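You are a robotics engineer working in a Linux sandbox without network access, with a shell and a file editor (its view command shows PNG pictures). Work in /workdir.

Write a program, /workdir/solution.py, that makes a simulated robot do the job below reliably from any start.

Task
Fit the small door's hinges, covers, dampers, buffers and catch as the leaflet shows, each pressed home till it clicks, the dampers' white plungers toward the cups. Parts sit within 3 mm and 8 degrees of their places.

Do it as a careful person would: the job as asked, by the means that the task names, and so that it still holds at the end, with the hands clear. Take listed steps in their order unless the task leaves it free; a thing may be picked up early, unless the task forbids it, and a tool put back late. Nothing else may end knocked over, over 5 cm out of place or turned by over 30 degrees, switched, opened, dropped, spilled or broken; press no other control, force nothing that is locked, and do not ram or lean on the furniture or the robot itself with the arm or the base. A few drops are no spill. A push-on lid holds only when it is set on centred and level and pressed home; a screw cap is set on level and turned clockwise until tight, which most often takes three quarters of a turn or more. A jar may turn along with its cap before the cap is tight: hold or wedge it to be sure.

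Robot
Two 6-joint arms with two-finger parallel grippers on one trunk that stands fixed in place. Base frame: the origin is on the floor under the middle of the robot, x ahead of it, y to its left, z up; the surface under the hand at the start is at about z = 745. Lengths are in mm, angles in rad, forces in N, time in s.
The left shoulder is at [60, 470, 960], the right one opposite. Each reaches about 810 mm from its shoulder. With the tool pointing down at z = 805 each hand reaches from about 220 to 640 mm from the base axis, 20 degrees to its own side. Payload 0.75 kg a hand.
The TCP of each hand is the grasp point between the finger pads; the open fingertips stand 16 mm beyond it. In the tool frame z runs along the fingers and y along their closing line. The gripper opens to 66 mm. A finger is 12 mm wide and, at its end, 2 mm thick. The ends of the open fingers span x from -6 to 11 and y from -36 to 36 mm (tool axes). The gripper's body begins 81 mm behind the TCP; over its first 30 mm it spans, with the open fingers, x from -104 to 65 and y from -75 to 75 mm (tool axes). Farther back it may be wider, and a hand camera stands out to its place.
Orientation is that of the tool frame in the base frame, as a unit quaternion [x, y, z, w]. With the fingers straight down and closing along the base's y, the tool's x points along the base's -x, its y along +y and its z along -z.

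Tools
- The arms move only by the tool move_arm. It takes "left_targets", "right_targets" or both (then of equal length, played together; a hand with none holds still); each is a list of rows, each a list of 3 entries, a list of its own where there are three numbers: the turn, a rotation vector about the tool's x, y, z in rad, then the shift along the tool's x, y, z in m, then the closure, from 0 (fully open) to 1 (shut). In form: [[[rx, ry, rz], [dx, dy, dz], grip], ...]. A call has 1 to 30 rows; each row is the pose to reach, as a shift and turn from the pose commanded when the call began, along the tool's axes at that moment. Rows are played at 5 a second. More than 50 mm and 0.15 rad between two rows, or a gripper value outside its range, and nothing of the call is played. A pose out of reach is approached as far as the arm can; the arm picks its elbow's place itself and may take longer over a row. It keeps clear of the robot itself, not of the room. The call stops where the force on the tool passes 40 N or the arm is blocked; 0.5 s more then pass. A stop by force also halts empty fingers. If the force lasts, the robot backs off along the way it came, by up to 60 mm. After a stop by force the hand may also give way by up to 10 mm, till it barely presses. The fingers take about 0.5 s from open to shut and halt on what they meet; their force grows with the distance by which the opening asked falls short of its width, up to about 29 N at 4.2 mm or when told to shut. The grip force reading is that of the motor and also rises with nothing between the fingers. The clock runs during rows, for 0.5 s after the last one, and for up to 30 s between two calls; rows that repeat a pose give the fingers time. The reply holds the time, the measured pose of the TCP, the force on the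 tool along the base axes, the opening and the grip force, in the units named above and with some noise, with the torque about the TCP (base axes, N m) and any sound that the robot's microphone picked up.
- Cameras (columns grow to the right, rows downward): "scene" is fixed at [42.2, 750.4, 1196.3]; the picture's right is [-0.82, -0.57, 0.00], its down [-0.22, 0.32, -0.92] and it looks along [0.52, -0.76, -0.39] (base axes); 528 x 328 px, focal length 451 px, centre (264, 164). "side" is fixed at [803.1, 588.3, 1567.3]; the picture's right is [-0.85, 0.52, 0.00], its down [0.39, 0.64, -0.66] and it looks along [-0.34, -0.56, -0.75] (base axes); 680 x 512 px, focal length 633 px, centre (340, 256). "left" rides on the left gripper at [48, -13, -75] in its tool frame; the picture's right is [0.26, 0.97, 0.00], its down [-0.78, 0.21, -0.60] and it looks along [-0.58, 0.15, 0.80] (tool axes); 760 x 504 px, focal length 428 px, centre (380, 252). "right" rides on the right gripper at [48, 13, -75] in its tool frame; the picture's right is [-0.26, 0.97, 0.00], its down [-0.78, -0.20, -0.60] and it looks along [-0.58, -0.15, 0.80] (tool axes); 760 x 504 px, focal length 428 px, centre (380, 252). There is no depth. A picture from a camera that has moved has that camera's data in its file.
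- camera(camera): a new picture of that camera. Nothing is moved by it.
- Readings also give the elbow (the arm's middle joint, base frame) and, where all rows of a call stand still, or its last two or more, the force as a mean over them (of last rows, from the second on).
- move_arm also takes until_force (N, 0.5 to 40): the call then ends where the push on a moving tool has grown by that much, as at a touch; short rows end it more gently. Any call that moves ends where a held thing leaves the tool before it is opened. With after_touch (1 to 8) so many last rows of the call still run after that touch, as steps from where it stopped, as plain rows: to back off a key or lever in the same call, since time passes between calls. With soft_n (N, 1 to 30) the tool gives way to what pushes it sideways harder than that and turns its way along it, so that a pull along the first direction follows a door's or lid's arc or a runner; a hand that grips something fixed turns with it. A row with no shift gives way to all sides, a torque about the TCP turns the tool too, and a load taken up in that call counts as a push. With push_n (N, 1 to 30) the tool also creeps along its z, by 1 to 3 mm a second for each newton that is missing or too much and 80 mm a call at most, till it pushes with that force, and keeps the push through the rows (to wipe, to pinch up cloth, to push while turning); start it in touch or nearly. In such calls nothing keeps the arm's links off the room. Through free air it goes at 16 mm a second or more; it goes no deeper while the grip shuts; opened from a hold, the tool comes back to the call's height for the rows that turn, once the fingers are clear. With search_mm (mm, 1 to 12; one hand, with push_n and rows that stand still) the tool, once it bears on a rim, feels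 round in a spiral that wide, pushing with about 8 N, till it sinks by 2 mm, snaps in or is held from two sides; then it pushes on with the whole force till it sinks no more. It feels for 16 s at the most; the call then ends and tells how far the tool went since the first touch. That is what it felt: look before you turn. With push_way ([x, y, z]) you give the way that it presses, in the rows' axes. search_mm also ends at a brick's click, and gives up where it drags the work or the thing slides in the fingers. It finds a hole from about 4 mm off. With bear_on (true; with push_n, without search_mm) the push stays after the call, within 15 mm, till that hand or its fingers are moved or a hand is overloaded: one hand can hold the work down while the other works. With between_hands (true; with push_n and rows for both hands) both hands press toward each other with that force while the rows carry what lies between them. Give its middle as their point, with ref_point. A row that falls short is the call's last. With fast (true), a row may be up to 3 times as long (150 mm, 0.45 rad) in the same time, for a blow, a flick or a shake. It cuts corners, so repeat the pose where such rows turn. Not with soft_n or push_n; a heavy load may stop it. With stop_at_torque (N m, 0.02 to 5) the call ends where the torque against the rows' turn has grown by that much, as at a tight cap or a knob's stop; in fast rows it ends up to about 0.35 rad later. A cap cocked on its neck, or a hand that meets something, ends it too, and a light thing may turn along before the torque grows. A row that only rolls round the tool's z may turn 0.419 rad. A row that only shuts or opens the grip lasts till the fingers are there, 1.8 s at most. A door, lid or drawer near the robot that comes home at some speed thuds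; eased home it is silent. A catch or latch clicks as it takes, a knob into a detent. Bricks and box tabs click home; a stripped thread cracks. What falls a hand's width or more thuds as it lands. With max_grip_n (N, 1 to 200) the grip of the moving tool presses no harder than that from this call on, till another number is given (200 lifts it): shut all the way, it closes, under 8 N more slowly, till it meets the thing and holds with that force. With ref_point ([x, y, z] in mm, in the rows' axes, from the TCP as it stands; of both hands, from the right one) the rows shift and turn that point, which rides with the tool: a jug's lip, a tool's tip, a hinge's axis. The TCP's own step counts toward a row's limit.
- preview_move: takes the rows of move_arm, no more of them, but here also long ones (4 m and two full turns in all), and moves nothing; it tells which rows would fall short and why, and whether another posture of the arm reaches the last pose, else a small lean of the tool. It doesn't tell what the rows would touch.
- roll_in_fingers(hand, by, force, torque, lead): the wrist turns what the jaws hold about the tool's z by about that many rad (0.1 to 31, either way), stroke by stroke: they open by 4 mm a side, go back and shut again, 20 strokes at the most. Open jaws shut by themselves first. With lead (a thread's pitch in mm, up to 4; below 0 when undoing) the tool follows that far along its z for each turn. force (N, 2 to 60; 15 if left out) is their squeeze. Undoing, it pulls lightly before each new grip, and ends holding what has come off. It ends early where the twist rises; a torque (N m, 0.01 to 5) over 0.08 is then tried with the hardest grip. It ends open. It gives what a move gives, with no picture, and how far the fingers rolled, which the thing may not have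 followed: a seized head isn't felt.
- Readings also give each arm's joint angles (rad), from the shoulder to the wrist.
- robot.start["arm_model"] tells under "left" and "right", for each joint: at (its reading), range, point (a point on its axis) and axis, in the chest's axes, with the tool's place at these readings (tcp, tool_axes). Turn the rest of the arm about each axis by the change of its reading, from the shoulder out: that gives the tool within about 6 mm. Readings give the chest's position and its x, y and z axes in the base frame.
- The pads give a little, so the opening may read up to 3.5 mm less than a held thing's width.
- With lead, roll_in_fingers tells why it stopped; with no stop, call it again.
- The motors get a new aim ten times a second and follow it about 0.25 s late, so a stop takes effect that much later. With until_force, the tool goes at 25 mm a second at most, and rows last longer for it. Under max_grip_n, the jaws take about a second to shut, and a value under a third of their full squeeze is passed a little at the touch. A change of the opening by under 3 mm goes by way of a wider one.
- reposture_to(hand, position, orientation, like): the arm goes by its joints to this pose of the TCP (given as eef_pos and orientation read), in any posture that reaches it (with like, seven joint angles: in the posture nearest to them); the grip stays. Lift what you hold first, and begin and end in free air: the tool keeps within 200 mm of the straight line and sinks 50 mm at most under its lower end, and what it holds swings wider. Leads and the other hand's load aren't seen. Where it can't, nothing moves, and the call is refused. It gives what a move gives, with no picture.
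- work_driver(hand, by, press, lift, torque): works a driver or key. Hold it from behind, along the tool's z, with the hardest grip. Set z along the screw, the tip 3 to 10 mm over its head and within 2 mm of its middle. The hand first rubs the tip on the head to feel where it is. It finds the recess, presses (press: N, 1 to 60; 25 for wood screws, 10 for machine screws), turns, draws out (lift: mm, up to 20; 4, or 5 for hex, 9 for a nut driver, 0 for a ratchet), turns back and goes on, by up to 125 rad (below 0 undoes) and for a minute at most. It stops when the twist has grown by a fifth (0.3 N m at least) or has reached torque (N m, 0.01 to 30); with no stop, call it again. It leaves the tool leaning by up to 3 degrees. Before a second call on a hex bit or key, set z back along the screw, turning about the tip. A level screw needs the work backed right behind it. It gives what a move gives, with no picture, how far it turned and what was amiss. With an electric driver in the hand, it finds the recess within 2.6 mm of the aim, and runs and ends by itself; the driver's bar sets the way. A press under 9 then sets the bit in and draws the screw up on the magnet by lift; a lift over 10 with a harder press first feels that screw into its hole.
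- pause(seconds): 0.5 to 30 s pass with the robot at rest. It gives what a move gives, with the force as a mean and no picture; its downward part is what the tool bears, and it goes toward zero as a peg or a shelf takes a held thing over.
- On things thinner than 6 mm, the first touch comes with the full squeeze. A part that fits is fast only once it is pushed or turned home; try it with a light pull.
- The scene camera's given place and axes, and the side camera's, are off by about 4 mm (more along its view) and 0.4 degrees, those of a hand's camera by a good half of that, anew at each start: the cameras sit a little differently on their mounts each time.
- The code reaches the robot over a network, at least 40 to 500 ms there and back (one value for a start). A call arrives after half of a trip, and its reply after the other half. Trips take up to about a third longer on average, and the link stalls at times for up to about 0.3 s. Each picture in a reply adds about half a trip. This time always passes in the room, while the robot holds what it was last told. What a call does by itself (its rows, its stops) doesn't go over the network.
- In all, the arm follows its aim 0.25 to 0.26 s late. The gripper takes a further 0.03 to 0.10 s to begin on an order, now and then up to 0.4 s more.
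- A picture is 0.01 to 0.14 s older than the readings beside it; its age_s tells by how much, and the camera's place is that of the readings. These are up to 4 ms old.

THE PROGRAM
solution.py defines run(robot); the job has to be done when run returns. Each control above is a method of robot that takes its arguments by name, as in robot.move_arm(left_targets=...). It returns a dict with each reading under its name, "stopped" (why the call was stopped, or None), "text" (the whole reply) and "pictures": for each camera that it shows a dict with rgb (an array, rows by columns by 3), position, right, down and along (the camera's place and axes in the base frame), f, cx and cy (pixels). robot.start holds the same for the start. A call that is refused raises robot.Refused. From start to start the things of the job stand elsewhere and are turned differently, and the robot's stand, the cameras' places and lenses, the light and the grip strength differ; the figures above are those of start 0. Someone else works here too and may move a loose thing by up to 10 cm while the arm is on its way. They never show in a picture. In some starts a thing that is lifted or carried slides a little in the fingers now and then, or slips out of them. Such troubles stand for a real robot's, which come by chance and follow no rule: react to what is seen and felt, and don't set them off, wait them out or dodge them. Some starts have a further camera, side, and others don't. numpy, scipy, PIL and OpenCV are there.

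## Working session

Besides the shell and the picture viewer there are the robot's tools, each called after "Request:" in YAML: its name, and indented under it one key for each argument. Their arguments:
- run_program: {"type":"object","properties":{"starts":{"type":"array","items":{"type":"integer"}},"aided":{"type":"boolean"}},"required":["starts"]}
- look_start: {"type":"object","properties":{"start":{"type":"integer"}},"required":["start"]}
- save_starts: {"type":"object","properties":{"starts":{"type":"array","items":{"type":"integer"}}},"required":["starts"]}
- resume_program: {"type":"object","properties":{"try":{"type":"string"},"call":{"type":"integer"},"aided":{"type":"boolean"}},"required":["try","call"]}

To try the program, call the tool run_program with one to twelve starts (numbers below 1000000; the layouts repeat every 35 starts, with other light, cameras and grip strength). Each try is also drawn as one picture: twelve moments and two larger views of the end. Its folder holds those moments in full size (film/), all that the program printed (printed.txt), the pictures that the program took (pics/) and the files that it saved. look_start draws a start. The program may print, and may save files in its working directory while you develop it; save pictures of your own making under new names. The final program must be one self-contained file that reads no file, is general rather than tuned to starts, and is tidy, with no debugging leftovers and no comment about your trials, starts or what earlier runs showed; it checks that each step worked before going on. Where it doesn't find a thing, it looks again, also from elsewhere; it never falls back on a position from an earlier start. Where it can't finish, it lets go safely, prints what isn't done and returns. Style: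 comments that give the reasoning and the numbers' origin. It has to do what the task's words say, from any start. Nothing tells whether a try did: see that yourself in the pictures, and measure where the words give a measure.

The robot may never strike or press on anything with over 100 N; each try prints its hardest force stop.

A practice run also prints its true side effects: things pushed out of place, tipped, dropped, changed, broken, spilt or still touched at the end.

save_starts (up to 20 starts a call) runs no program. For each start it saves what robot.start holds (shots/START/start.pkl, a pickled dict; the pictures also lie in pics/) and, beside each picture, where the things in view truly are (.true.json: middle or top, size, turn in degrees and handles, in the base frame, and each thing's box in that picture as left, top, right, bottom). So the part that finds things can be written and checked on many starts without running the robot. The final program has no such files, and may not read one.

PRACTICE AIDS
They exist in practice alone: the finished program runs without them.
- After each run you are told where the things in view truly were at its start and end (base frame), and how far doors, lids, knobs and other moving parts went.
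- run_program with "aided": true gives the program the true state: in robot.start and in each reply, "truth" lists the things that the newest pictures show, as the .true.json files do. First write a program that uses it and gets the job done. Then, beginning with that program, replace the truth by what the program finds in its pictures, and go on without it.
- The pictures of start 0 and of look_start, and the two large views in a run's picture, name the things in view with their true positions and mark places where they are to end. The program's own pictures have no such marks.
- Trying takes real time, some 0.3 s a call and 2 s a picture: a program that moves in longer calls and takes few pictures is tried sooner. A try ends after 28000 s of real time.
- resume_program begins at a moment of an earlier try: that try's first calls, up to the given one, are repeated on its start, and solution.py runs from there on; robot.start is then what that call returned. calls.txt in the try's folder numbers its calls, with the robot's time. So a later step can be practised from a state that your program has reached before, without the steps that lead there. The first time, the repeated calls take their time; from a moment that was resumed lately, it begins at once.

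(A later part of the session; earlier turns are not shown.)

```bash
cd /workdir; cat src/a_geom.py src/b_models.py
```

```text
import itertools

import cv2
import numpy as np
from scipy.spatial import ConvexHull

HANDS = ('left', 'right')
X, Y, Z = np.eye(3)


# ---------------------------------------------------------------- geometry

def rot(vector):
    return cv2.Rodrigues(np.array(vector, float))[0]


def turn(axis, degrees):
    return rot(np.asarray(axis) * np.radians(degrees))


def rotvec(R):
    return cv2.Rodrigues(np.ascontiguousarray(R))[0].ravel()


def pose(R=np.eye(3), p=(0, 0, 0)):
    T = np.eye(4)
    T[:3, :3], T[:3, 3] = R, p
    return T


def shift(*p):
    return pose(p=np.ravel(p))


def inv(T):
    return pose(T[:3, :3].T, -T[:3, :3].T @ T[:3, 3])


def twist(x):
    """Pose from six numbers: a rotation vector, then a shift."""
    return pose(rot(x[:3]), x[3:])


def untwist(T):
    return np.r_[rotvec(T[:3, :3]), T[:3, 3]]


def adjoint(T):
    """Carries a small twist from T's own frame into its parent frame."""
    A = np.zeros((6, 6))
    A[:3, :3] = A[3:, 3:] = T[:3, :3]
    A[3:, :3] = np.cross(T[:3, 3], T[:3, :3].T).T
    return A


def apply(T, points):
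    """Carries points by a pose, or by each of a stack of poses."""
    return points @ np.swapaxes(T[..., :3, :3], -1, -2) + (T[:3, 3] if T.ndim == 2 else T[..., None, :3, 3])


def norm(v):
    return np.sqrt(np.square(v).sum(-1))


def unit(v):
    return v / np.maximum(norm(v), 1e-9)[..., None]


def angle(a, b):
    return np.degrees(np.arccos(np.clip(unit(a) @ unit(b), -1, 1)))


def spread(degrees, mm):
    """Covariance of a twist; each argument is one number or three."""
    return np.diag(np.r_[np.radians(degrees) * np.ones(3), mm * np.ones(3)] ** 2)


def frame(z, x):
    """Rotation with this z axis and its x axis as near to x as can be."""
    z = unit(np.array(z, float))
    y = unit(np.cross(z, x))
    return np.c_[np.cross(y, z), y, z]


def box(x0, x1, y0, y1, z0, z1):
    return np.array(list(itertools.product((x0, x1), (y0, y1), (z0, z1))), float)


def circle(x, y, z, r, n):
    a = np.arange(n) * 2 * np.pi / n
    return np.c_[x + r * np.cos(a), y + r * np.sin(a), np.full(n, z)]


def sphere(n):
    """n evenly spread directions."""
    z, a = np.linspace(1, -1, 2 * n + 1)[1::2], np.arange(n) * np.pi * (3 - 5 ** .5)
    return np.c_[np.sqrt(1 - z * z) * np.cos(a), np.sqrt(1 - z * z) * np.sin(a), z]


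def lathe(x, y, profile, n=32):
    return np.vstack([circle(x, y, z, r, n) for r, z in profile])


def rounded(x0, x1, y0, y1, z0, z1, r, flat=False):
    """Corner points of a box with rounded edges (flat: only the upright ones)."""
    ways = [(1, 0, 0), (0, 1, 0), (1, 1, 0), (2.4, 1, 0), (1, 2.4, 0)]
    if not flat:
        ways += [(0, 0, 1), (1, 0, 1), (0, 1, 1), (1, 1, 1), (2.4, 0, 1), (1, 0, 2.4), (0, 1, 2.4), (0, 2.4, 1)]
    low, high = np.array([[x0, y0, z0], [x1, y1, z1]], float)
    half = (high - low) / 2 - [r, r, 0 if flat else r] + r * unit(np.array(ways, float))
    return np.vstack([(low + high) / 2 + sign * half for sign in box(-1, 1, -1, 1, -1, 1)])


class Shape:
    """Convex solids, and the edges that a camera sees on them.

    An edge sample is a row of 13: its point, its step along the edge, the way
    toward its brighter side (or 0), the side it is seen from (or 0), its weight.
    """

    def __init__(self):
        self.solids, self.planes, self.outlined = [], [], []
        self.marks = np.zeros((0, 13))

    def solid(self, points, outlined=False):
        hull = ConvexHull(points)
        distinct = np.unique(hull.equations.round(3), axis=0, return_index=True)[1]
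        self.solids.append(points[hull.vertices])
        self.planes.append(hull.equations[distinct])
        if outlined:
            self.outlined.append(self.solids[-1])

    def line(self, a, b, bright=(0, 0, 0), seen=(0, 0, 0), step=2.5, weight=1.):
        a, b = np.array(a, float), np.array(b, float)
        n = max(2, int(norm(b - a) / step))
        points = a + (np.arange(n)[:, None] + .5) / n * (b - a)
        rest = np.tile(np.r_[(b - a) / n, bright, seen, weight], (n, 1))
        self.marks = np.r_[self.marks, np.c_[points, rest]]

    def ring(self, x, y, z, r, bright=1):
        n = int(8 + 1.8 * r)
        out = circle(0, 0, 0, 1, n)
        along = np.cross(Z, out) * 2 * np.pi * r / n
        self.marks = np.r_[self.marks, np.c_[out * r + [x, y, z], along, out * bright, 0 * out, np.ones(n)]]

    def skin(self):
        """Points under 1 mm apart on the solids' surfaces."""
        found = []
        for corners, planes in zip(self.solids, self.planes):
            sides = [np.linspace(a, b, int((b - a) / .9) + 2) for a, b in zip(corners.min(0), corners.max(0))]
            grid = np.stack(np.meshgrid(*sides), -1).reshape(-1, 3)
            depth = -(grid @ planes[:, :3].T + planes[:, 3]).max(1)
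            found.append(grid[(depth > -.2) & (depth < .7)])
        return np.vstack(found)

    def hides(self, points, eye, slack=.25):
        """Which sight lines from the points to the eye pass through a solid."""
        hidden = np.zeros(len(points), bool)
        ray = eye - points
        length2 = np.square(ray).sum(1)
        for corners, planes in zip(self.solids, self.planes):
            middle = corners.mean(0)
            t = np.clip(((middle - points) * ray).sum(1) / length2, 0, 1)
            near = norm(points + t[:, None] * ray - middle) < norm(corners - middle).max()
            i = np.nonzero(near & ~hidden)[0]
            if len(i):
                rate = ray[i] @ planes[:, :3].T + 1e-9
                t = -(points[i] @ planes[:, :3].T + planes[:, 3] + slack) / rate
                hidden[i] = np.where(rate < 0, t, 0).max(1, initial=0) < np.where(rate > 0, t, 1).min(1)
        return hidden

    def edges(self, T, focal, spacing):
        """Edge samples for the shape at pose T in a camera's frame."""
        eye = inv(T)[:3, 3]
        rows = [self.marks[((eye - self.marks[:, :3]) * self.marks[:, 9:12]).sum(1) >= 0]]
        for corners in self.outlined:
            seen = apply(T, corners)
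            if seen[:, 2].min() < 8:
                continue
            flat = focal * seen[:, :2] / seen[:, 2:]
            first = cv2.convexHull(flat.astype('f4'), returnPoints=False)[:, 0]
            second = np.roll(first, -1)
            length = norm(flat[second] - flat[first])
            ends = np.r_[0, np.cumsum(length)]
            n = max(8, int(ends[-1] / spacing))
            at = (np.arange(n) + .5) * ends[-1] / n
            j = np.searchsorted(ends, at) - 1
            way = (corners[second[j]] - corners[first[j]]) / length[j, None]
            points = corners[first[j]] + way * (at - ends[j])[:, None]
            rows.append(np.c_[points, way * ends[-1] / n, np.zeros((n, 6)), np.ones(n)])
        return np.vstack(rows)


# ------------------------------------------------------------------ models
# All sizes were measured from hand-camera pictures. The jig's frame has its
# origin in the middle of the door's top, x away from the robot and z up.

TABLE, BOARD = -31., -19.
CUP_X, CUP_Y = -72.5, 110.
JIG_BLOCKS = [(-95, 95, -180, 180, 0), (59, 89, -260, -230, -7)] + [
    (x0, x1, side * y - half, side * y + half, top) for side in (-1, 1) for x0, x1, y, half, top in (
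        (-94, -42.1, 245, 36, -6),            # hinge nest
        (-145.6, -134.2, 245, 8, 6),          # rest for the hinge's arm
        (-107.7, -68.3, 325, 8.3, -8),        # damper rail
        (-20, 3.8, 325, 12, -9))]             # buffer block
JIG_BOXES = [b[:4] + (BOARD, b[4]) for b in JIG_BLOCKS] + [(-172, 105.4, -359.4, 359.4, TABLE, BOARD)] + [
    (*sorted((sx * 61, sx * 103.7)), *sorted((sy * 146, sy * 190.7)), BOARD, -9.2)   # corner blocks
    for sx in (-1, 1) for sy in (-1, 1)] + [
    (12, 22, y - 24, y + 24, BOARD, -9.8) for y in (-245, 245)]                      # cover rails
# x, distance from the middle line, top and radius; the catch's block (x = 74) is on the right side only.
JIG_HOLES = [(CUP_X, CUP_Y, 0, 17.5), (-63, 87.5, 0, 4.1), (-63, 132.5, 0, 4.1), (73, 155, 0, 3.7), (73, 0, 0, 5.6),
             (-68.1, 245, -6, 18.1), (-58.6, 222.5, -6, 4.75), (-58.6, 267.5, -6, 4.75), (-8.1, 325, -9, 4.2),
             (74, 245, -7, 6.2)]


def jig_shape():
    shape = Shape()
    for size in JIG_BOXES:
        shape.solid(box(*size))

    def rim(x0, x1, y0, y1, z):
        corners = np.array([[x0, y0, z], [x1, y0, z], [x1, y1, z], [x0, y1, z]], float)
        return [(a, b, np.cross(unit(b - a), Z)) for a, b in zip(corners, np.roll(corners, -1, 0))]

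    for block in JIG_BLOCKS:
        for a, b, out in rim(*block):
            shape.line(a, b, -out, step=3)
    for a, b, out in rim(-172, 105.4, -359.4, 359.4, BOARD):
        shape.line(a, b, out, -out, 6, .5)
        shape.line(a, b, -out, out, 6, .5)
    for a, b, out in rim(-42.8, 42.8, -128, 128, 0):      # the door's sunk panel
        shape.line(a, b, out, -out, 4, .5)
    for x, y, z, r in JIG_HOLES:
        for side in {y, -y} if x != 74 else {-y}:
            shape.ring(x, side, z, r)
    for s in (-1, 1):
        for t in (-1, 1):
            corner = [t * 103.7, s * 190.7, -9.2]
            shape.line([t * 103.7, s * 146, -9.2], corner, -t * X)
            shape.line([t * 61, s * 190.7, -9.2], corner, -s * Y)
    return shape


JIG = jig_shape()
FINGER_TIP = 15.      # how far the fingers reach along the tool's z
NIP = np.array([3.6, 0, FINGER_TIP])      # the middle of the fingertips


def finger_section(z):
    """A finger is a wedge: its x range, and its inner and outer y, at this tool z."""
    back = FINGER_TIP - z
    return -1.4 - .355 * back, 8.6 + .198 * back, -.26 + .1 * back, 1.57 + .45 * back


def finger_shape(opening):
    shape = Shape()
    for s in (-1, 1):
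        def corners(z):
            x0, x1, inner, outer = finger_section(z)
            return np.array([[x, s * (opening / 2 + y), z] for y in (inner, outer) for x in (x0, x1)])

        tip, root = corners(FINGER_TIP), corners(-37)
        shape.solid(np.r_[tip, corners(-62)])
        shape.solid(lathe(17.5, -52, [(11, s * (opening / 2 + y)) for y in (5, 30)], 12)[:, [0, 2, 1]])
        shape.line(tip[0], tip[1], Z, step=1)
        shape.line(tip[1], tip[3], Z)
        shape.line(tip[0], root[0], -X, -s * Y, 1.8)
        shape.line(tip[3], root[3], s * Y, step=1.8)
        shape.line(tip[1], root[1], seen=-s * Y, weight=.5)
        for x in (9.27, -9.77):       # the window in the inner face
            shape.line([2.5, s * (opening / 2 + 1.5), -2.8], [x, root[0, 1], -37], seen=-s * Y, weight=.5)
    return shape


def leaflet_shape():
    """The card's outline and printed grid; its frame lies in its face, at the middle of its foot."""
    shape = Shape()
    for s in (-1, 1):
        for y, low, high in ((210, 5, 307), (201, 14, 275), (100.5, 14, 275), (0, 14, 275)):
            for t in (-1, 1):
                shape.line([0, t * y, low], [0, t * y, high], s * Y, step=10)
        for half, z in ((210, 5), (201, 14), (201, 144.5), (201, 275), (210, 307)):
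            shape.line([0, -half, z], [0, half, z], s * Z, step=10)
    return shape


class Kind:
    """A kind of part. Its frame has z up and z = 0 where it bears on its seat.

    rests are the directions that point up when it lies still; depth is how far it enters its seat;
    plain is the share of its outline that pictures show at the least (the hinge mirrors its surroundings);
    tint is its colour against the board's (see View.tints), and how much that varies.
    """

    def __init__(self, name, solids, rings, rests, depth, tint, plain=.7, axial=False):
        self.name, self.depth, self.plain, self.axial = name, depth, plain, axial
        self.tint, self.tint_spread = np.array(tint)
        self.shape = Shape()
        for points in solids:
            self.shape.solid(points, outlined=True)
        for ring in rings:
            self.shape.ring(*ring)
        self.corners, self.skin = np.vstack(self.shape.solids), self.shape.skin()
        self.middle = (self.corners.min(0) + self.corners.max(0)) / 2
        self.radius = norm(self.corners - self.middle).max()
        self.rests = unit(np.array(rests, float))
        # The attitudes that a search tries: the usual rests, and all others 15 degrees apart.
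        ups = [turn(Y, tilt)[2] for tilt in range(15, 180, 15)] if axial else sphere(180)
        self.turns = np.array([turn(Z, yaw) @ frame(up, [1, .01, .02]).T
                               for up in np.r_[self.rests, ups] for yaw in range(0, 360, 15)])
        self.templates = None

    def outlines(self, directions):
        """For each direction of view: 64 edge points about the middle, and their tangents."""
        ways = sphere(240)
        if self.templates is None:
            self.templates = []
            for way in ways:
                T = inv(pose(frame(-way, [1, .01, .02]), self.middle + 250 * way))
                rows = self.shape.edges(T, 250, self.radius / 25)
                rows = rows[~self.shape.hides(rows[:, :3], inv(T)[:3, 3])]
                length = np.cumsum(norm(np.cross(rows[:, 3:6], way)))
                self.templates.append(rows[np.searchsorted(length, (np.arange(64) + .5) / 64 * length[-1]), :6])
            self.templates = np.array(self.templates) - np.r_[self.middle, 0, 0, 0]
        rows = self.templates[(directions @ ways.T).argmax(1)]
        return rows[..., :3], rows[..., 3:]


# The hinge's origin is the middle of its cup; its arm runs toward -x.
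HINGE = Kind(
    'hinge',
    [lathe(0, 0, [(16.5, -11.5), (17.3, -10), (17.3, 0)]), rounded(1.1, 17.55, -31, 31, 0, 1.5, 4.6, flat=True),
     rounded(-77.8, -6.85, -8.85, 8.85, 12, 25.8, 1.5), rounded(-10, -3, -6, 6, -5, 21, 2.5)] +
    [lathe(9.5, y, [(2.9, -10.4), (3.9, -8.4), (3.9, 0)], 16) for y in (-22.5, 22.5)],
    [(9.5, -22.5, 1.5, 3.25), (9.5, 22.5, 1.5, 3.25), (-70.5, 0, 25.8, 4.15, 0), (-20.5, 0, 25.8, 4.15, 0)],
    [(.36, 0, .93), (0, 0, 1), (.52, 0, .86)], 11.5, [(-.09, .1, .13), (.06, .07, .2)], .55)
COVER = Kind(
    'cover',
    [rounded(-8.35, 8.35, -33.85, 33.85, 0, 5.6, 1.8)] + [box(-8.4, 8.4, s * 31.9, s * 34, -1.5, .3) for s in (-1, 1)],
    [], [Z, -Z], 1.5, [(-.14, .22, -.3), (.04, .05, .12)])
# The damper's plunger points along +x; two skirts clasp the hinge's arm.
DAMPER = Kind(
    'damper',
    [rounded(-20, 20, -12.2, 12.2, 0, 13.2, 3),
     lathe(0, 7.75, [(3.7, 19), (3.7, 31), (2.9, 32)], 16)[:, [2, 0, 1]]] +
    [np.array([[x, s * y, z] for x in (-13.8, 13.8)
               for y, z in ((12.2, 2), (12.2, -7.8), (10.6, -7.8), (9.5, -5.3), (9.5, 2))]) for s in (-1, 1)],
    [], [Z, -Z, Y, -Y, X], 7.8, [(-.14, .19, .18), (.04, .05, .18)])
BUFFER = Kind(
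    'buffer',
    [lathe(0, 0, [(6.73, 0), (6.73, 8.1), (5.4, 9.5)]), lathe(0, 0, [(2.7, -8), (3.7, -6.7), (3.7, 0)], 20)],
    [], [Z, -Z, X], 8, [(.16, -.04, -.33), (.04, .05, .16)], axial=True)
CATCH = Kind(
    'catch',
    [lathe(0, 0, [(10.25, 0), (10.25, 7.9)]), lathe(0, 0, [(7.5, 7.5), (7.5, 9)], 24),
     lathe(0, 0, [(4.7, -9.9), (5.65, -8.3), (5.65, 0)], 20)],
    [(0, 0, 9, 7.5, 0)], [Z, -Z, (.87, 0, .49), X], 9.9, [(.01, -.17, -.12), (.05, .11, .25)], axial=True)


class Seat:
    """Where a part belongs."""

    def __init__(self, kind, x, y, z):
        self.kind, self.pose, self.tries = kind, shift(x, y, z), 0
        self.name = ('the left ' if y > 0 else 'the right ' if y < 0 else 'the ') + kind.name


def seats():
    """In the leaflet's order. The cover stands a little off the cup; the damper sits between the arm's two screws."""
    return [Seat(kind, x, side * y, z) for kind, x, y, z in (
        (HINGE, CUP_X, CUP_Y, .2), (COVER, CUP_X + 12.2, CUP_Y, 2), (DAMPER, CUP_X - 45.5, CUP_Y, 26.3),
        (BUFFER, 73, 155, 0)) for side in (1, -1)] + [Seat(CATCH, 73, 0, 0)]


def box_distance(points, boxes):
    """Signed distance from each point to the nearest of these boxes."""
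    low, high = boxes[:, 0::2], boxes[:, 1::2]
    over = np.maximum(low - points[:, None], points[:, None] - high)
    return (norm(np.maximum(over, 0)) + np.minimum(over.max(2), 0)).min(1, initial=1e3)


def jig_distance(points):
    """Signed distance from each point to the jig and the table; only the four wide holes count."""
    boxes = np.array(JIG_BOXES)
    near = ((boxes[:, 0::2] < points.max(0) + 15) & (boxes[:, 1::2] > points.min(0) - 15)).all(1)
    distance = np.minimum(box_distance(points, boxes[near]), points[:, 2] - TABLE)
    for x, y, r, floor in ((CUP_X, CUP_Y, 17.5, -12.5), (-68.1, 245, 18.1, BOARD)):
        inside = r - np.hypot(points[:, 0] - x, np.abs(points[:, 1]) - y)
        distance = np.maximum(distance, np.minimum(inside, points[:, 2] - floor))
    return distance
```

```bash
cd /workdir; cat src/d_arm.py src/f_plan.py
```

```text
# -------------------------------------------------------------------- arms

class Setback(Exception):
    """A step did not go as planned; the hands are freed and the part is looked for anew."""


def upright(lean=0., toward=0., roll=0.):
    """Tool pointing down, its tip leant toward this bearing, then rolled about itself (degrees)."""
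    return turn(Z, toward) @ turn(Y, 180 - lean) @ turn(Z, roll)


class Arm:
    """One arm: its kinematics, what its camera has taught about them, and its moves.

    Joint angles here are geometric ones, reckoned from the tool's reading:
    bearing, upper arm from the upright, elbow bend, forearm roll, wrist bend, tool roll.
    """

    AXES = (2, 1, 1, 2, 1, 2)
    # A joint's aim is where it would rest without friction: SAG (rad) beyond its command, for the arm's weight.
    # Friction leaves it DRAG behind its aim, whichever way it moves. Both were measured in slow sweeps.
    SAG = np.array([0, 18., 6., 0, 0, 0]) / 1000
    DRAG = np.array([2.5, 22., 6., 2.5, 3., 2.]) / 1000
    # N mm per rad, from pressing on the board: the shoulder gives most.
    STIFFNESS = np.array([300, 170, 400, 130, 130, 60]) * 1000.
    TOUCH = 4.      # N: in free air the upward force reads within 3 of zero
    # The unknowns: six joint offsets, the camera's twist on its mount, the arm's twist on its stand.
    DOUBT = np.r_[np.radians([2] * 6), np.radians([.3] * 3), [2.5] * 3, np.radians([.1, .1, .6]), [9] * 3]
    SCATTER = spread(.06, .25)       # what those unknowns leave unexplained in the camera's pose

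    def __init__(self, cell, name, jig):
        self.cell, self.name, self.to_jig = cell, name, inv(jig)
        start = cell.robot.start
        model = start['arm_model'][name]
        points = np.array([model['point'][i] for i in (1, 3, 5)] + [model['tcp']])
        self.shoulder = start['chest position'] + points[0] @ np.array(start['chest axes'])
        self.links = norm(np.diff(points, axis=0))
        crank = np.radians(angle(points[1] - points[0], Z)) - model['at'][1]
        self.stops = np.delete(model['range'], 2, 0) + np.array([0, crank, -crank, 0, 0, 0])[:, None] + [.002, -.002]
        self.limits = self.stops + [.06, -.06]
        self.limits[1, 1] += .06     # the far holes need all that the shoulder has
        self.limits[2, 0] = .33      # nearer to stretched, the arm falls short
        self.limits[4, 0] = .22      # the wrist stays clear of its singular, straight posture
        self.side = 1 if self.shoulder[1] > 0 else -1
        self.mount = inv(self.reading()) @ View(start['pictures'][name]).pose
        self.lens = self.mount       # the camera as the fingers see it; mount is how the joints see it
        self.sightings, self.errors, self.doubt = [], np.zeros(18), np.diag(self.DOUBT ** 2)
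        self.grip, self.aim = 0., self.joints
        self.local = np.eye(4)       # what the last picture added to the unknowns' prediction
        self.load = self.hold = None      # the part in the fingers, and its pose in the tool's frame

    def reading(self):
        x, y, z, w = unit(np.array(self.cell.reply[self.name + '_orientation'], float))
        half = np.arctan2(norm(np.array([x, y, z])), w)
        return pose(rot(2 * half * unit(np.array([x, y, z]))), self.cell.reply[self.name + '_eef_pos'])

    @property
    def joints(self):
        return self.inverse(self.reading())

    @property
    def opening(self):
        return self.cell.reply[self.name + '_opening']

    @property
    def force(self):
        return self.cell.reply.get(self.name + '_mean force') or self.cell.reply[self.name + '_force']

    def chain(self, joints):
        """The tool's pose in the base frame, and each joint's twist there."""
        R, p, twists = np.eye(3), self.shoulder, []
        for value, axis, link in zip(joints, self.AXES, (0, *self.links[:2], 0, 0, self.links[2])):
            a = R[:, axis]
            twists.append([*a, p[1] * a[2] - p[2] * a[1], p[2] * a[0] - p[0] * a[2], p[0] * a[1] - p[1] * a[0]])
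            R = R @ rot(value * (Y if axis == 1 else Z))
            p = p + link * R[:, 2]
        return pose(R, p), np.array(twists).T

    def inverse(self, T):
        """The joint angles for a pose of the tool in the base frame, or for a stack of poses."""
        upper, fore, hand = self.links
        wrist = T[..., :3, 3] - hand * T[..., :3, 2] - self.shoulder
        elbow = np.arccos(np.clip((norm(wrist) ** 2 - upper ** 2 - fore ** 2) / (2 * upper * fore), -1, 1))
        bearing = np.arctan2(wrist[..., 1], wrist[..., 0])
        rise = np.arctan2(norm(wrist[..., :2]), wrist[..., 2]) - np.arctan2(
            fore * np.sin(elbow), upper + fore * np.cos(elbow))
        across = np.stack([-np.sin(bearing), np.cos(bearing), 0 * bearing], -1)
        along = np.sin(rise + elbow)[..., None] * np.cross(across, Z) + np.cos(rise + elbow)[..., None] * Z
        M = np.stack([np.cross(across, along), across, along], -2) @ T[..., :3, :3]
        return np.stack([bearing, rise, elbow, np.arctan2(M[..., 1, 2], M[..., 0, 2]),
                         np.arccos(np.clip(M[..., 2, 2], -1, 1)), np.arctan2(M[..., 2, 1], -M[..., 2, 0])], -1)

    def camera(self, joints):
        """Where the camera truly is, in the jig's frame, and how that changes with the unknowns."""
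        stand = twist(self.errors[12:])
        T, twists = self.chain(joints + self.errors[:6])
        T = T @ self.mount @ twist(self.errors[6:12])
        camera = stand @ self.to_jig @ T
        return camera, np.c_[adjoint(inv(T)) @ twists, np.eye(6), adjoint(inv(camera))]

    def learn(self, joints, camera, doubt):
        """Refits the unknowns to all camera poses that pictures of the jig have given."""
        self.sightings.append((joints, camera, np.linalg.inv(doubt + self.SCATTER)))
        for _ in range(3 if len(self.sightings) < 12 else 1):
            normal, side = np.diag(self.DOUBT ** -2), -self.errors / self.DOUBT ** 2
            for joints, camera, information in self.sightings:
                expected, rates = self.camera(joints)
                error = untwist(inv(expected) @ camera)
                trust = 1 if len(self.sightings) < 6 else 1 / (1 + error @ information @ error / 30)
                normal = normal + trust * rates.T @ information @ rates
                side = side + trust * rates.T @ information @ error
            self.doubt = np.linalg.inv(normal)
            self.errors = self.errors + self.doubt @ side

    def tool(self, joints=None):
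        """Where the fingers truly are, in the jig's frame."""
        return self.local @ self.camera(self.joints if joints is None else joints)[0] @ inv(self.lens)

    def solve(self, tool):
        """The joint readings that put the fingers there (one pose or a stack), in reach or not."""
        before = inv(self.local @ twist(self.errors[12:]) @ self.to_jig)
        after = self.lens @ inv(self.mount @ twist(self.errors[6:12]))
        return self.inverse(before @ tool @ after) - self.errors[:6]

    def room(self, joints):
        """How far (rad) the joints are from their nearest limit; below 0 is out of reach."""
        return np.minimum(joints - self.limits[:, 0], self.limits[:, 1] - joints).min(-1)

    def bearing(self, point):
        """Degrees from the shoulder to a point of the jig's frame."""
        way = point - apply(self.to_jig, self.shoulder)
        return np.degrees(np.arctan2(way[1], way[0]))

    def rates(self, point):
        """How the hand turns, and this point of it moves, with each joint (in the jig's axes)."""
        T, twists = self.chain(self.joints + self.errors[:6])
        tool = self.tool()
        return adjoint(shift(-apply(tool, point)) @ tool @ inv(T)) @ twists

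    def play(self, aims, grips=None):
        """Sends aims for the joints as rows of move_arm."""
        aims = np.clip(aims, *(self.stops.T + self.SAG))
        grips = grips or [self.grip] * len(aims)
        for first in range(0, len(aims), 20):      # 20 rows turn by less than half a turn
            origin = inv(self.chain(self.aim - self.SAG)[0])
            steps = [untwist(origin @ self.chain(aim - self.SAG)[0]) for aim in aims[first:first + 20]]
            rows = [[s[:3].tolist(), (s[3:] / 1000).tolist(), float(g)] for s, g in zip(steps, grips[first:])]
            reply = self.cell.call('move_arm', **{self.name + '_targets': rows})
            self.aim, self.grip = aims[first + len(rows) - 1], rows[-1][2]
            if reply['stopped'] or 'out of reach' in reply['text']:
                self.aim = self.joints + self.SAG * bool(reply['stopped'])
                raise Setback(reply['stopped'] or 'the arm fell short')

    def between(self, first, last, stride=45.):
        """Joint angles after first up to last, no more than stride mm and 0.13 rad apart."""
        for n in itertools.count(1):
            steps = np.linspace(first, last, n + 1)
            poses = [self.chain(joints)[0] for joints in steps]
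            moves = np.array([untwist(inv(a) @ b) for a, b in zip(poses, poses[1:])])
            if norm(moves[:, 3:]).max() < stride and norm(moves[:, :3]).max() < .13:
                return list(steps[1:])

    def follow(self, path):
        """Moves along joint waypoints, leading each joint by its friction.

        At the end the lead is taken back, which stops the joints from creeping on.
        """
        joints, aims = self.joints, [self.aim]
        for waypoint in np.clip(path, *self.limits.T):
            last, lead = joints, self.DRAG * np.clip((waypoint - joints) / .002, -1, 1)
            if np.abs(waypoint - joints).max() > .05:      # all joints are to set out together
                aims += self.between(aims[-1], joints + lead + (waypoint - joints) * .05)
            aims += self.between(aims[-1], waypoint + lead)
            joints = waypoint
        self.play(aims[1:] + [aims[-1]] * 2 + [joints])
        self.observe(last, 0)

    def observe(self, before, trail):
        """The true aim wanders by millimetres as the arm moves; in free air, how the joints followed tells where it is."""
        joints = self.joints
        if self.force[2] < self.TOUCH - 1:
            self.aim = joints + np.where(np.abs(joints - before) > .003 + .1 * self.DRAG,
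                                         np.sign(joints - before) * self.DRAG * trail,
                                         np.clip(self.aim - joints, -self.DRAG, self.DRAG))

    def line(self, tool, step=8.):
        """Moves the fingers straight to this pose, step mm a row."""
        first = self.tool()
        way = untwist(inv(first) @ tool)
        n = int(max(norm(way[3:]) / step, norm(way[:3]) / .08)) + 1
        self.follow([self.solve(first @ twist(way * k / n)) for k in range(1, n + 1)])

    def relax(self):
        """Takes all lead and all push off the joints."""
        self.play(self.between(self.aim, self.joints, 8.))

    def steer(self, tool, point, down):
        """One small step of a point of the hand toward its place at this pose.

        It goes down by that many mm; with None, its height is corrected like the rest.
        """
        joints, rates, now = self.joints, self.rates(point), self.tool()
        error = np.r_[rotvec(tool[:3, :3] @ now[:3, :3].T), apply(tool, point) - apply(now, point)]
        step = np.linalg.solve(rates, np.r_[np.zeros(5), -(down or 0)])
        # The shoulder has 25 mm of slack, and taking that up scatters the aim: it only ever feeds down,
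        # and the other joints steer. A tilt counts only as it nears a degree.
        levers = np.maximum(norm(rates[3:].T), 20)
        weights = np.r_[np.minimum(12000 * np.abs(error[:3]), 200) + 10, 1, 1, down is None]
        ease = np.array([1, 0, .6, .6, 1, 1]) / levers
        steering = weights[:, None] * rates * ease
        step += .7 * ease * np.linalg.solve(steering.T @ steering + .015 * np.eye(6), steering.T @ (weights * error))
        slack = np.maximum(.75 * self.DRAG - np.sign(step) * (self.aim - joints), 0)
        worth = np.abs(step) * levers > .03 + .04 * slack * levers
        self.play(self.between(self.aim, self.aim + worth * (step + np.sign(step) * slack)))
        self.observe(joints, 1)

    def lower(self, tool, point=NIP, short=0., within=.6, level=None):
        """Feeds the hand straight down until it is short mm over this pose; False if it meets something first.

        The steps shrink on the way, and wait for the point (tool frame) to be within so many mm of its line.
        With a level, a hand that is too low by that many mm is raised again; without, 3 mm too low will do.
        """
        stalled, waited, moving = 0, 0, True
        tool = shift(0, 0, short) @ tool
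        for _ in range(40):
            before = apply(self.tool(), point)
            error = before - apply(tool, point)
            left, astray = error[2], norm(error[:2]) - within - .04 * waited
            self.cell.note('lower', self, left, error, rotvec(tool[:3, :3] @ self.tool()[:3, :3].T))
            if self.cell.heard or (-(level or 3) - .04 * waited < left < .5 and astray < 0) or (left < -3 and not level):
                return True
            if stalled > 6 or self.force[2] > self.TOUCH + 2 * moving:
                break
            down = np.clip(left / 2.5, 1, 6) * (left > .5 and astray < .4 * (left - 1.5) * (left > 1.5))
            waited += not down
            self.steer(tool, point, None if level and left < -level / 2 else down)
            moving = before[2] - apply(self.tool(), point)[2] > .25
            stalled = 0 if moving else stalled + bool(down)
        return False

    def press(self, point, most):
        """Presses this point of the hand straight down, 1.5 N more at a time, until a sound is heard or it is most N.

        Each joint's aim is moved by what that force asks of its spring, so that no push goes sideways.
        """
        sank = spent = depth = 0
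        while not self.cell.heard and self.force[2] < most and spent < 2 * most + 15 and depth < 12:
            before, rates = apply(self.tool(), point)[2], self.rates(point)
            more = 1.5 if sank < .6 else .5
            aim = self.aim + np.linalg.solve(rates, [0, 0, 0, 0, 0, -sank]) - rates[5] * more / self.STIFFNESS
            self.play(self.between(self.aim, aim, 5.) + [aim] * 2)
            sank = max(before - apply(self.tool(), point)[2], 0)
            spent, depth = spent + more, depth + sank
            self.cell.note('press', self, spent, sank)

    def set_grip(self, *openings):
        """Sets the fingers to these openings, one a row (0: squeeze), while the arm holds still."""
        self.play([self.aim] * len(openings), [float(np.clip(1 - opening / 66, 0, 1)) for opening in openings])

    def open_wide(self):
        """Fingers that are nearly shut hide most of the hand camera's picture."""
        if self.opening < 25:
            self.set_grip(30)

    def look(self, picture, hiding=()):
        """A picture from this hand, located on the jig. Take it right after a move."""
        view = View(picture)
        view.pose, rates = self.camera(self.joints)
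        view.doubt = rates @ self.doubt @ rates.T + self.SCATTER
        view.paint(view.free, finger_shape(self.opening), inv(self.lens), 0, 7)
        outside = view.free.copy()
        for shape, T in hiding:
            view.paint(view.free, shape, inv(view.pose) @ T, 0, 4)
        matched, share, camera, information = view.locate()
        view.free, view.located = outside, matched > 25 and share > .5
        if view.located:
            # The fit leant on the prior: what the picture says by itself is worked back out of it.
            prior = np.linalg.inv(view.doubt)
            doubt = np.linalg.inv(information + prior / 100)
            alone = view.pose @ twist(doubt @ (information + prior) @ untwist(inv(view.pose) @ camera))
            if matched > 60:
                self.learn(self.joints, alone, doubt)
            view.pose, view.doubt = camera, np.linalg.inv(information + prior)
        self.local = view.pose @ inv(self.camera(self.joints)[0])
        self.cell.note('look', self, view, matched, share)
        return view

    def find_fingers(self, picture):
        """Fits the camera's place on the hand to the open fingers in a picture."""
        view, shape = View(picture), finger_shape(self.opening)
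        fits = [view.settle(shape, shift(offset) @ self.lens, self.mount, spread(.25, 2.5), (15, 15, 10, 6, 4, 2, 2))
                for offset in np.r_[box(-2, 2, -2, 2, -2, 2), np.zeros((1, 3))]]
        self.lens = max(fits, key=lambda fit: fit[0])[2]

    def sighting(self, R, target, distance, row):
        """The tool's pose, turned as R, whose camera has the target this far off, in that row of its picture."""
        line = self.lens[:3, :3] @ unit(np.array([0, row - 252, 428.]))
        return pose(R, target - R @ (self.lens[:3, 3] + distance * line))


# ---------------------------------------------------------------- planning

def finger_points(opening):
    points = []
    for back in np.r_[0:12:2, 12:30:3, 30:78:8]:
        x0, x1, inner, outer = finger_section(FINGER_TIP - back)
        points += [(x, opening / 2 + y, FINGER_TIP - back) for x in np.linspace(x0, x1, 5) for y in (inner, outer)]
    points = np.r_[points, [(x, opening / 2 + y, z) for x, z in ((28.5, -52), (20, -41)) for y in (5, 18, 30)]]
    return np.r_[points, points * [1, -1, 1]]


# The gripper's body as the task gives it, the camera in front of it and the wrist behind it.
BODY = Shape()
for size in ((-104, 65, -75, 75, -111, -81), (40, 62, -25, 25, -81, -70), (-50, 45, -45, 45, -230, -111)):
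    BODY.solid(box(*size))
BODY_POINTS = np.array([(x, y, -81) for x in np.linspace(-104, 65, 13) for y in np.linspace(-75, 75, 11)
                        if x in (-104, 65) or abs(y) == 75 or abs(y) < 1] +
                       list(np.vstack(BODY.solids)) + list(box(-104, 45, -45, 45, -150, -150)))


class Part:
    def __init__(self, kind, T):
        self.kind, self.pose = kind, T
        self.lost = self.fast = False      # not where it was last seen; snapped into a seat
        self.pokes = 0                     # how often it has been pressed since it was put down

    @property
    def middle(self):
        return apply(self.pose, self.kind.middle)


class Relief:
    """Height map (1 mm cells) of the robot's platform, the jig, the leaflet and these parts."""

    CORNER, SIZE = np.array([-450, -650]), np.array([900, 1300])

    def __init__(self, jig, leaflet, parts):
        heights = np.full(self.SIZE, TABLE, 'f4')
        x, y = np.ogrid[:self.SIZE[0], :self.SIZE[1]]
        x, y = x + self.CORNER[0], y + self.CORNER[1]
        # The robot's own platform and its arms' stands, as preview_move shows them.
        ahead, aside = (row[0] * x + row[1] * y + row[3] for row in jig[:2])
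        heights[ahead < 236] = 850 - jig[2, 3]
        heights[(ahead < 225) & (np.abs(np.abs(aside) - 470) < 115)] = 970 - jig[2, 3]
        for x0, x1, y0, y1, _, top in JIG_BOXES:
            (i, j), (k, l) = np.round([[x0, y0], [x1, y1]] - self.CORNER).astype(int)
            heights[i:k + 1, j:l + 1] = np.maximum(heights[i:k + 1, j:l + 1], top)
        # The card, 8 mm larger all round for the doubt in its place, and its stand behind it.
        x, y = x - leaflet[0, 3], y - leaflet[1, 3]
        c, s = leaflet[1, 1], -leaflet[0, 1]
        behind, aside = c * x + s * y + 8, np.abs(c * y - s * x)
        heights = np.maximum(heights, TABLE + np.minimum(behind * 1.73, 275) * (aside < 218) * (behind < 225))
        for part in parts:
            points = apply(part.pose, part.kind.skin)
            np.maximum.at(heights, self.cells(points), points[:, 2])
        self.widened = {0: heights.astype('f4')}

    def cells(self, points):
        cell = np.clip((points[..., :2] - self.CORNER + .5).astype(int), 0, self.SIZE - 1)
        return cell[..., 0], cell[..., 1]

    def gap(self, points, margin):
        """The least height of each set of points over all that lies within margin mm sideways."""
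        if margin not in self.widened:
            form = cv2.MORPH_RECT if margin > 6 else cv2.MORPH_ELLIPSE
            self.widened[margin] = cv2.dilate(self.widened[0], cv2.getStructuringElement(form, (2 * margin + 1,) * 2))
        return (points[..., 2] - self.widened[margin][self.cells(points)]).min(-1)


class Grasps:
    """The ways to hold a kind of part: tool poses in its frame, with their widths and costs.

    A family gives the closing line, the width there, the point to pinch, how far
    the tips may reach past it, its cost, and the most that the tool may lean from
    the part's upright when seating it (None: only good for turning it over).
    """

    def __init__(self, *families):
        tools, rows = [], []
        for across, width, point, depths, cost, most in families:
            for pitch, flip, depth in itertools.product(np.arange(-180, 180, 5), (1, -1), depths):
                way = turn(across, pitch) @ (X if across[2] else -Z)
                R = frame(way, np.cross(flip * across, way))
                tools.append(pose(R, point + depth * way - R @ NIP))
                rows.append((width, cost + .3 * (max(depths) - depth), most is not None and abs(pitch) <= most))
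        self.tools = np.array(tools)
        self.widths, self.costs, self.seating = np.array(rows).T


GRASPS = {
    HINGE: Grasps((Y, 17.7, (-20, 0, 18), (4,), 0, 45), (Y, 17.7, (-34, 0, 18), (4,), 1, 45),
                  (Y, 17.7, (-55, 0, 18), (4,), 3, None), (Z, 13.8, (-38, 0, 19), (3,), 3, None)),
    COVER: Grasps(*[(X, 16.8, (0, y, 2.8), (0, .8, 1.6, 2.4), 0, 35) for y in (-20, 20)]),
    DAMPER: Grasps((Y, 24.4, (0, 0, 6), (1, 4), 0, 55), (X, 52, (6, 0, 7.2), (1, 3), 2, None)),
    BUFFER: Grasps((Y, 13.5, (0, 0, 4.4), (1, 2, 3), 0, 55)),
    CATCH: Grasps((Y, 20.5, (0, 0, 4), (.5, 1.5, 2.5), 0, 55))}


def likenesses(kind, T):
    """The poses that look the same as T."""
    yaws = range(0, 360, 10) if kind.axial else (0, 180) if kind is COVER else (0,)
    if kind.axial and abs(T[2, 2]) < .99:      # begin with the y axis level
        T = pose(frame(T[:3, 2], Z), T[:3, 3])
    return np.array([T @ pose(turn(Z, yaw)) for yaw in yaws])


def aligned(kind, seat, T):
    """Of the poses that a part may have in this seat, the one nearest to T."""
    if kind.axial:
        return pose(turn(unit(np.cross(T[:3, 2], Z)), angle(T[:3, 2], Z)) @ T[:3, :3], seat[:3, 3])
    return min(likenesses(kind, seat), key=lambda S: norm(rotvec(S[:3, :3].T @ T[:3, :3])))


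def posture_cost(arm, tools):
    """What it costs the arm to hold the tool so (a stack of poses); infinite out of reach."""
    room = arm.room(arm.solve(tools))
    lean = np.degrees(np.arccos(np.clip(-tools[..., 2, 2], -1, 1)))
    return np.where((room > .02) & (lean < 58), (lean / 40) ** 2 + 1.5 * np.exp(-np.abs(room) / .12), np.inf)


def crowding_cost(relief, tools, widths):
    """What it costs to have the hand there, shut and opened a little; infinite where it would touch."""
    cost = np.where(relief.gap(apply(tools, BODY_POINTS), 8) > 5, 0, np.inf)
    for width in np.unique(widths):
        i = np.nonzero((widths == width) & np.isfinite(cost))[0]
        points = apply(tools[i], finger_points(width + 4))
        for margin, gap, price in ((1, .7, np.inf), (1, 1.3, .4), (1, 2, .5), (3, .7, 2.5), (5, .7, 1)):
            cost[i] += np.where(relief.gap(points, margin) < gap, price, 0)
    return cost


def grasp_costs(arm, kind, T, relief, wanted):
    """For each wanted grasp of a part at T: its least cost, and the tool's pose for that."""
    grasps = GRASPS[kind]
    tools = likenesses(kind, T)[:, None] @ grasps.tools
    costs = np.full(tools.shape[:2], np.inf)
    i = np.nonzero((tools[..., 2, 2] < -.5) & (np.abs(tools[..., 2, 1]) < .7) & wanted)
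    costs[i] = posture_cost(arm, tools[i]) + 6 * tools[i][:, 2, 1] ** 2
    i = np.nonzero(np.isfinite(costs))
    costs[i] += np.where(arm.room(arm.solve(shift(0, 0, 25) @ tools[i])) > 0, 0, np.inf)
    costs[i] += crowding_cost(relief, tools[i], grasps.widths[i[1]])
    return costs.min(0), tools[costs.argmin(0), np.arange(len(grasps.tools))]


def arm_balls(arm, joints):
    """Balls (middles in the jig's frame, radii) that contain the forearm and the hand."""
    tool = arm.tool(joints)
    hand = apply(tool, np.array([(0, 0, -5), (0, 0, -45), (0, 0, -105), (-70, 0, -105), (0, 0, -190)]))
    slope = np.sin(joints[1])
    elbow = apply(arm.to_jig, arm.shoulder + arm.links[0] * np.array(
        [slope * np.cos(joints[0]), slope * np.sin(joints[0]), np.cos(joints[1])]))
    return np.r_[hand, np.linspace(hand[-1], elbow, 5)[1:]], np.array([40, 60, 85, 50, 55, 50, 50, 50, 55])


def balls_gap(first, second):
    return (norm(first[0][:, None] - second[0]) - first[1][:, None] - second[1]).min()
```

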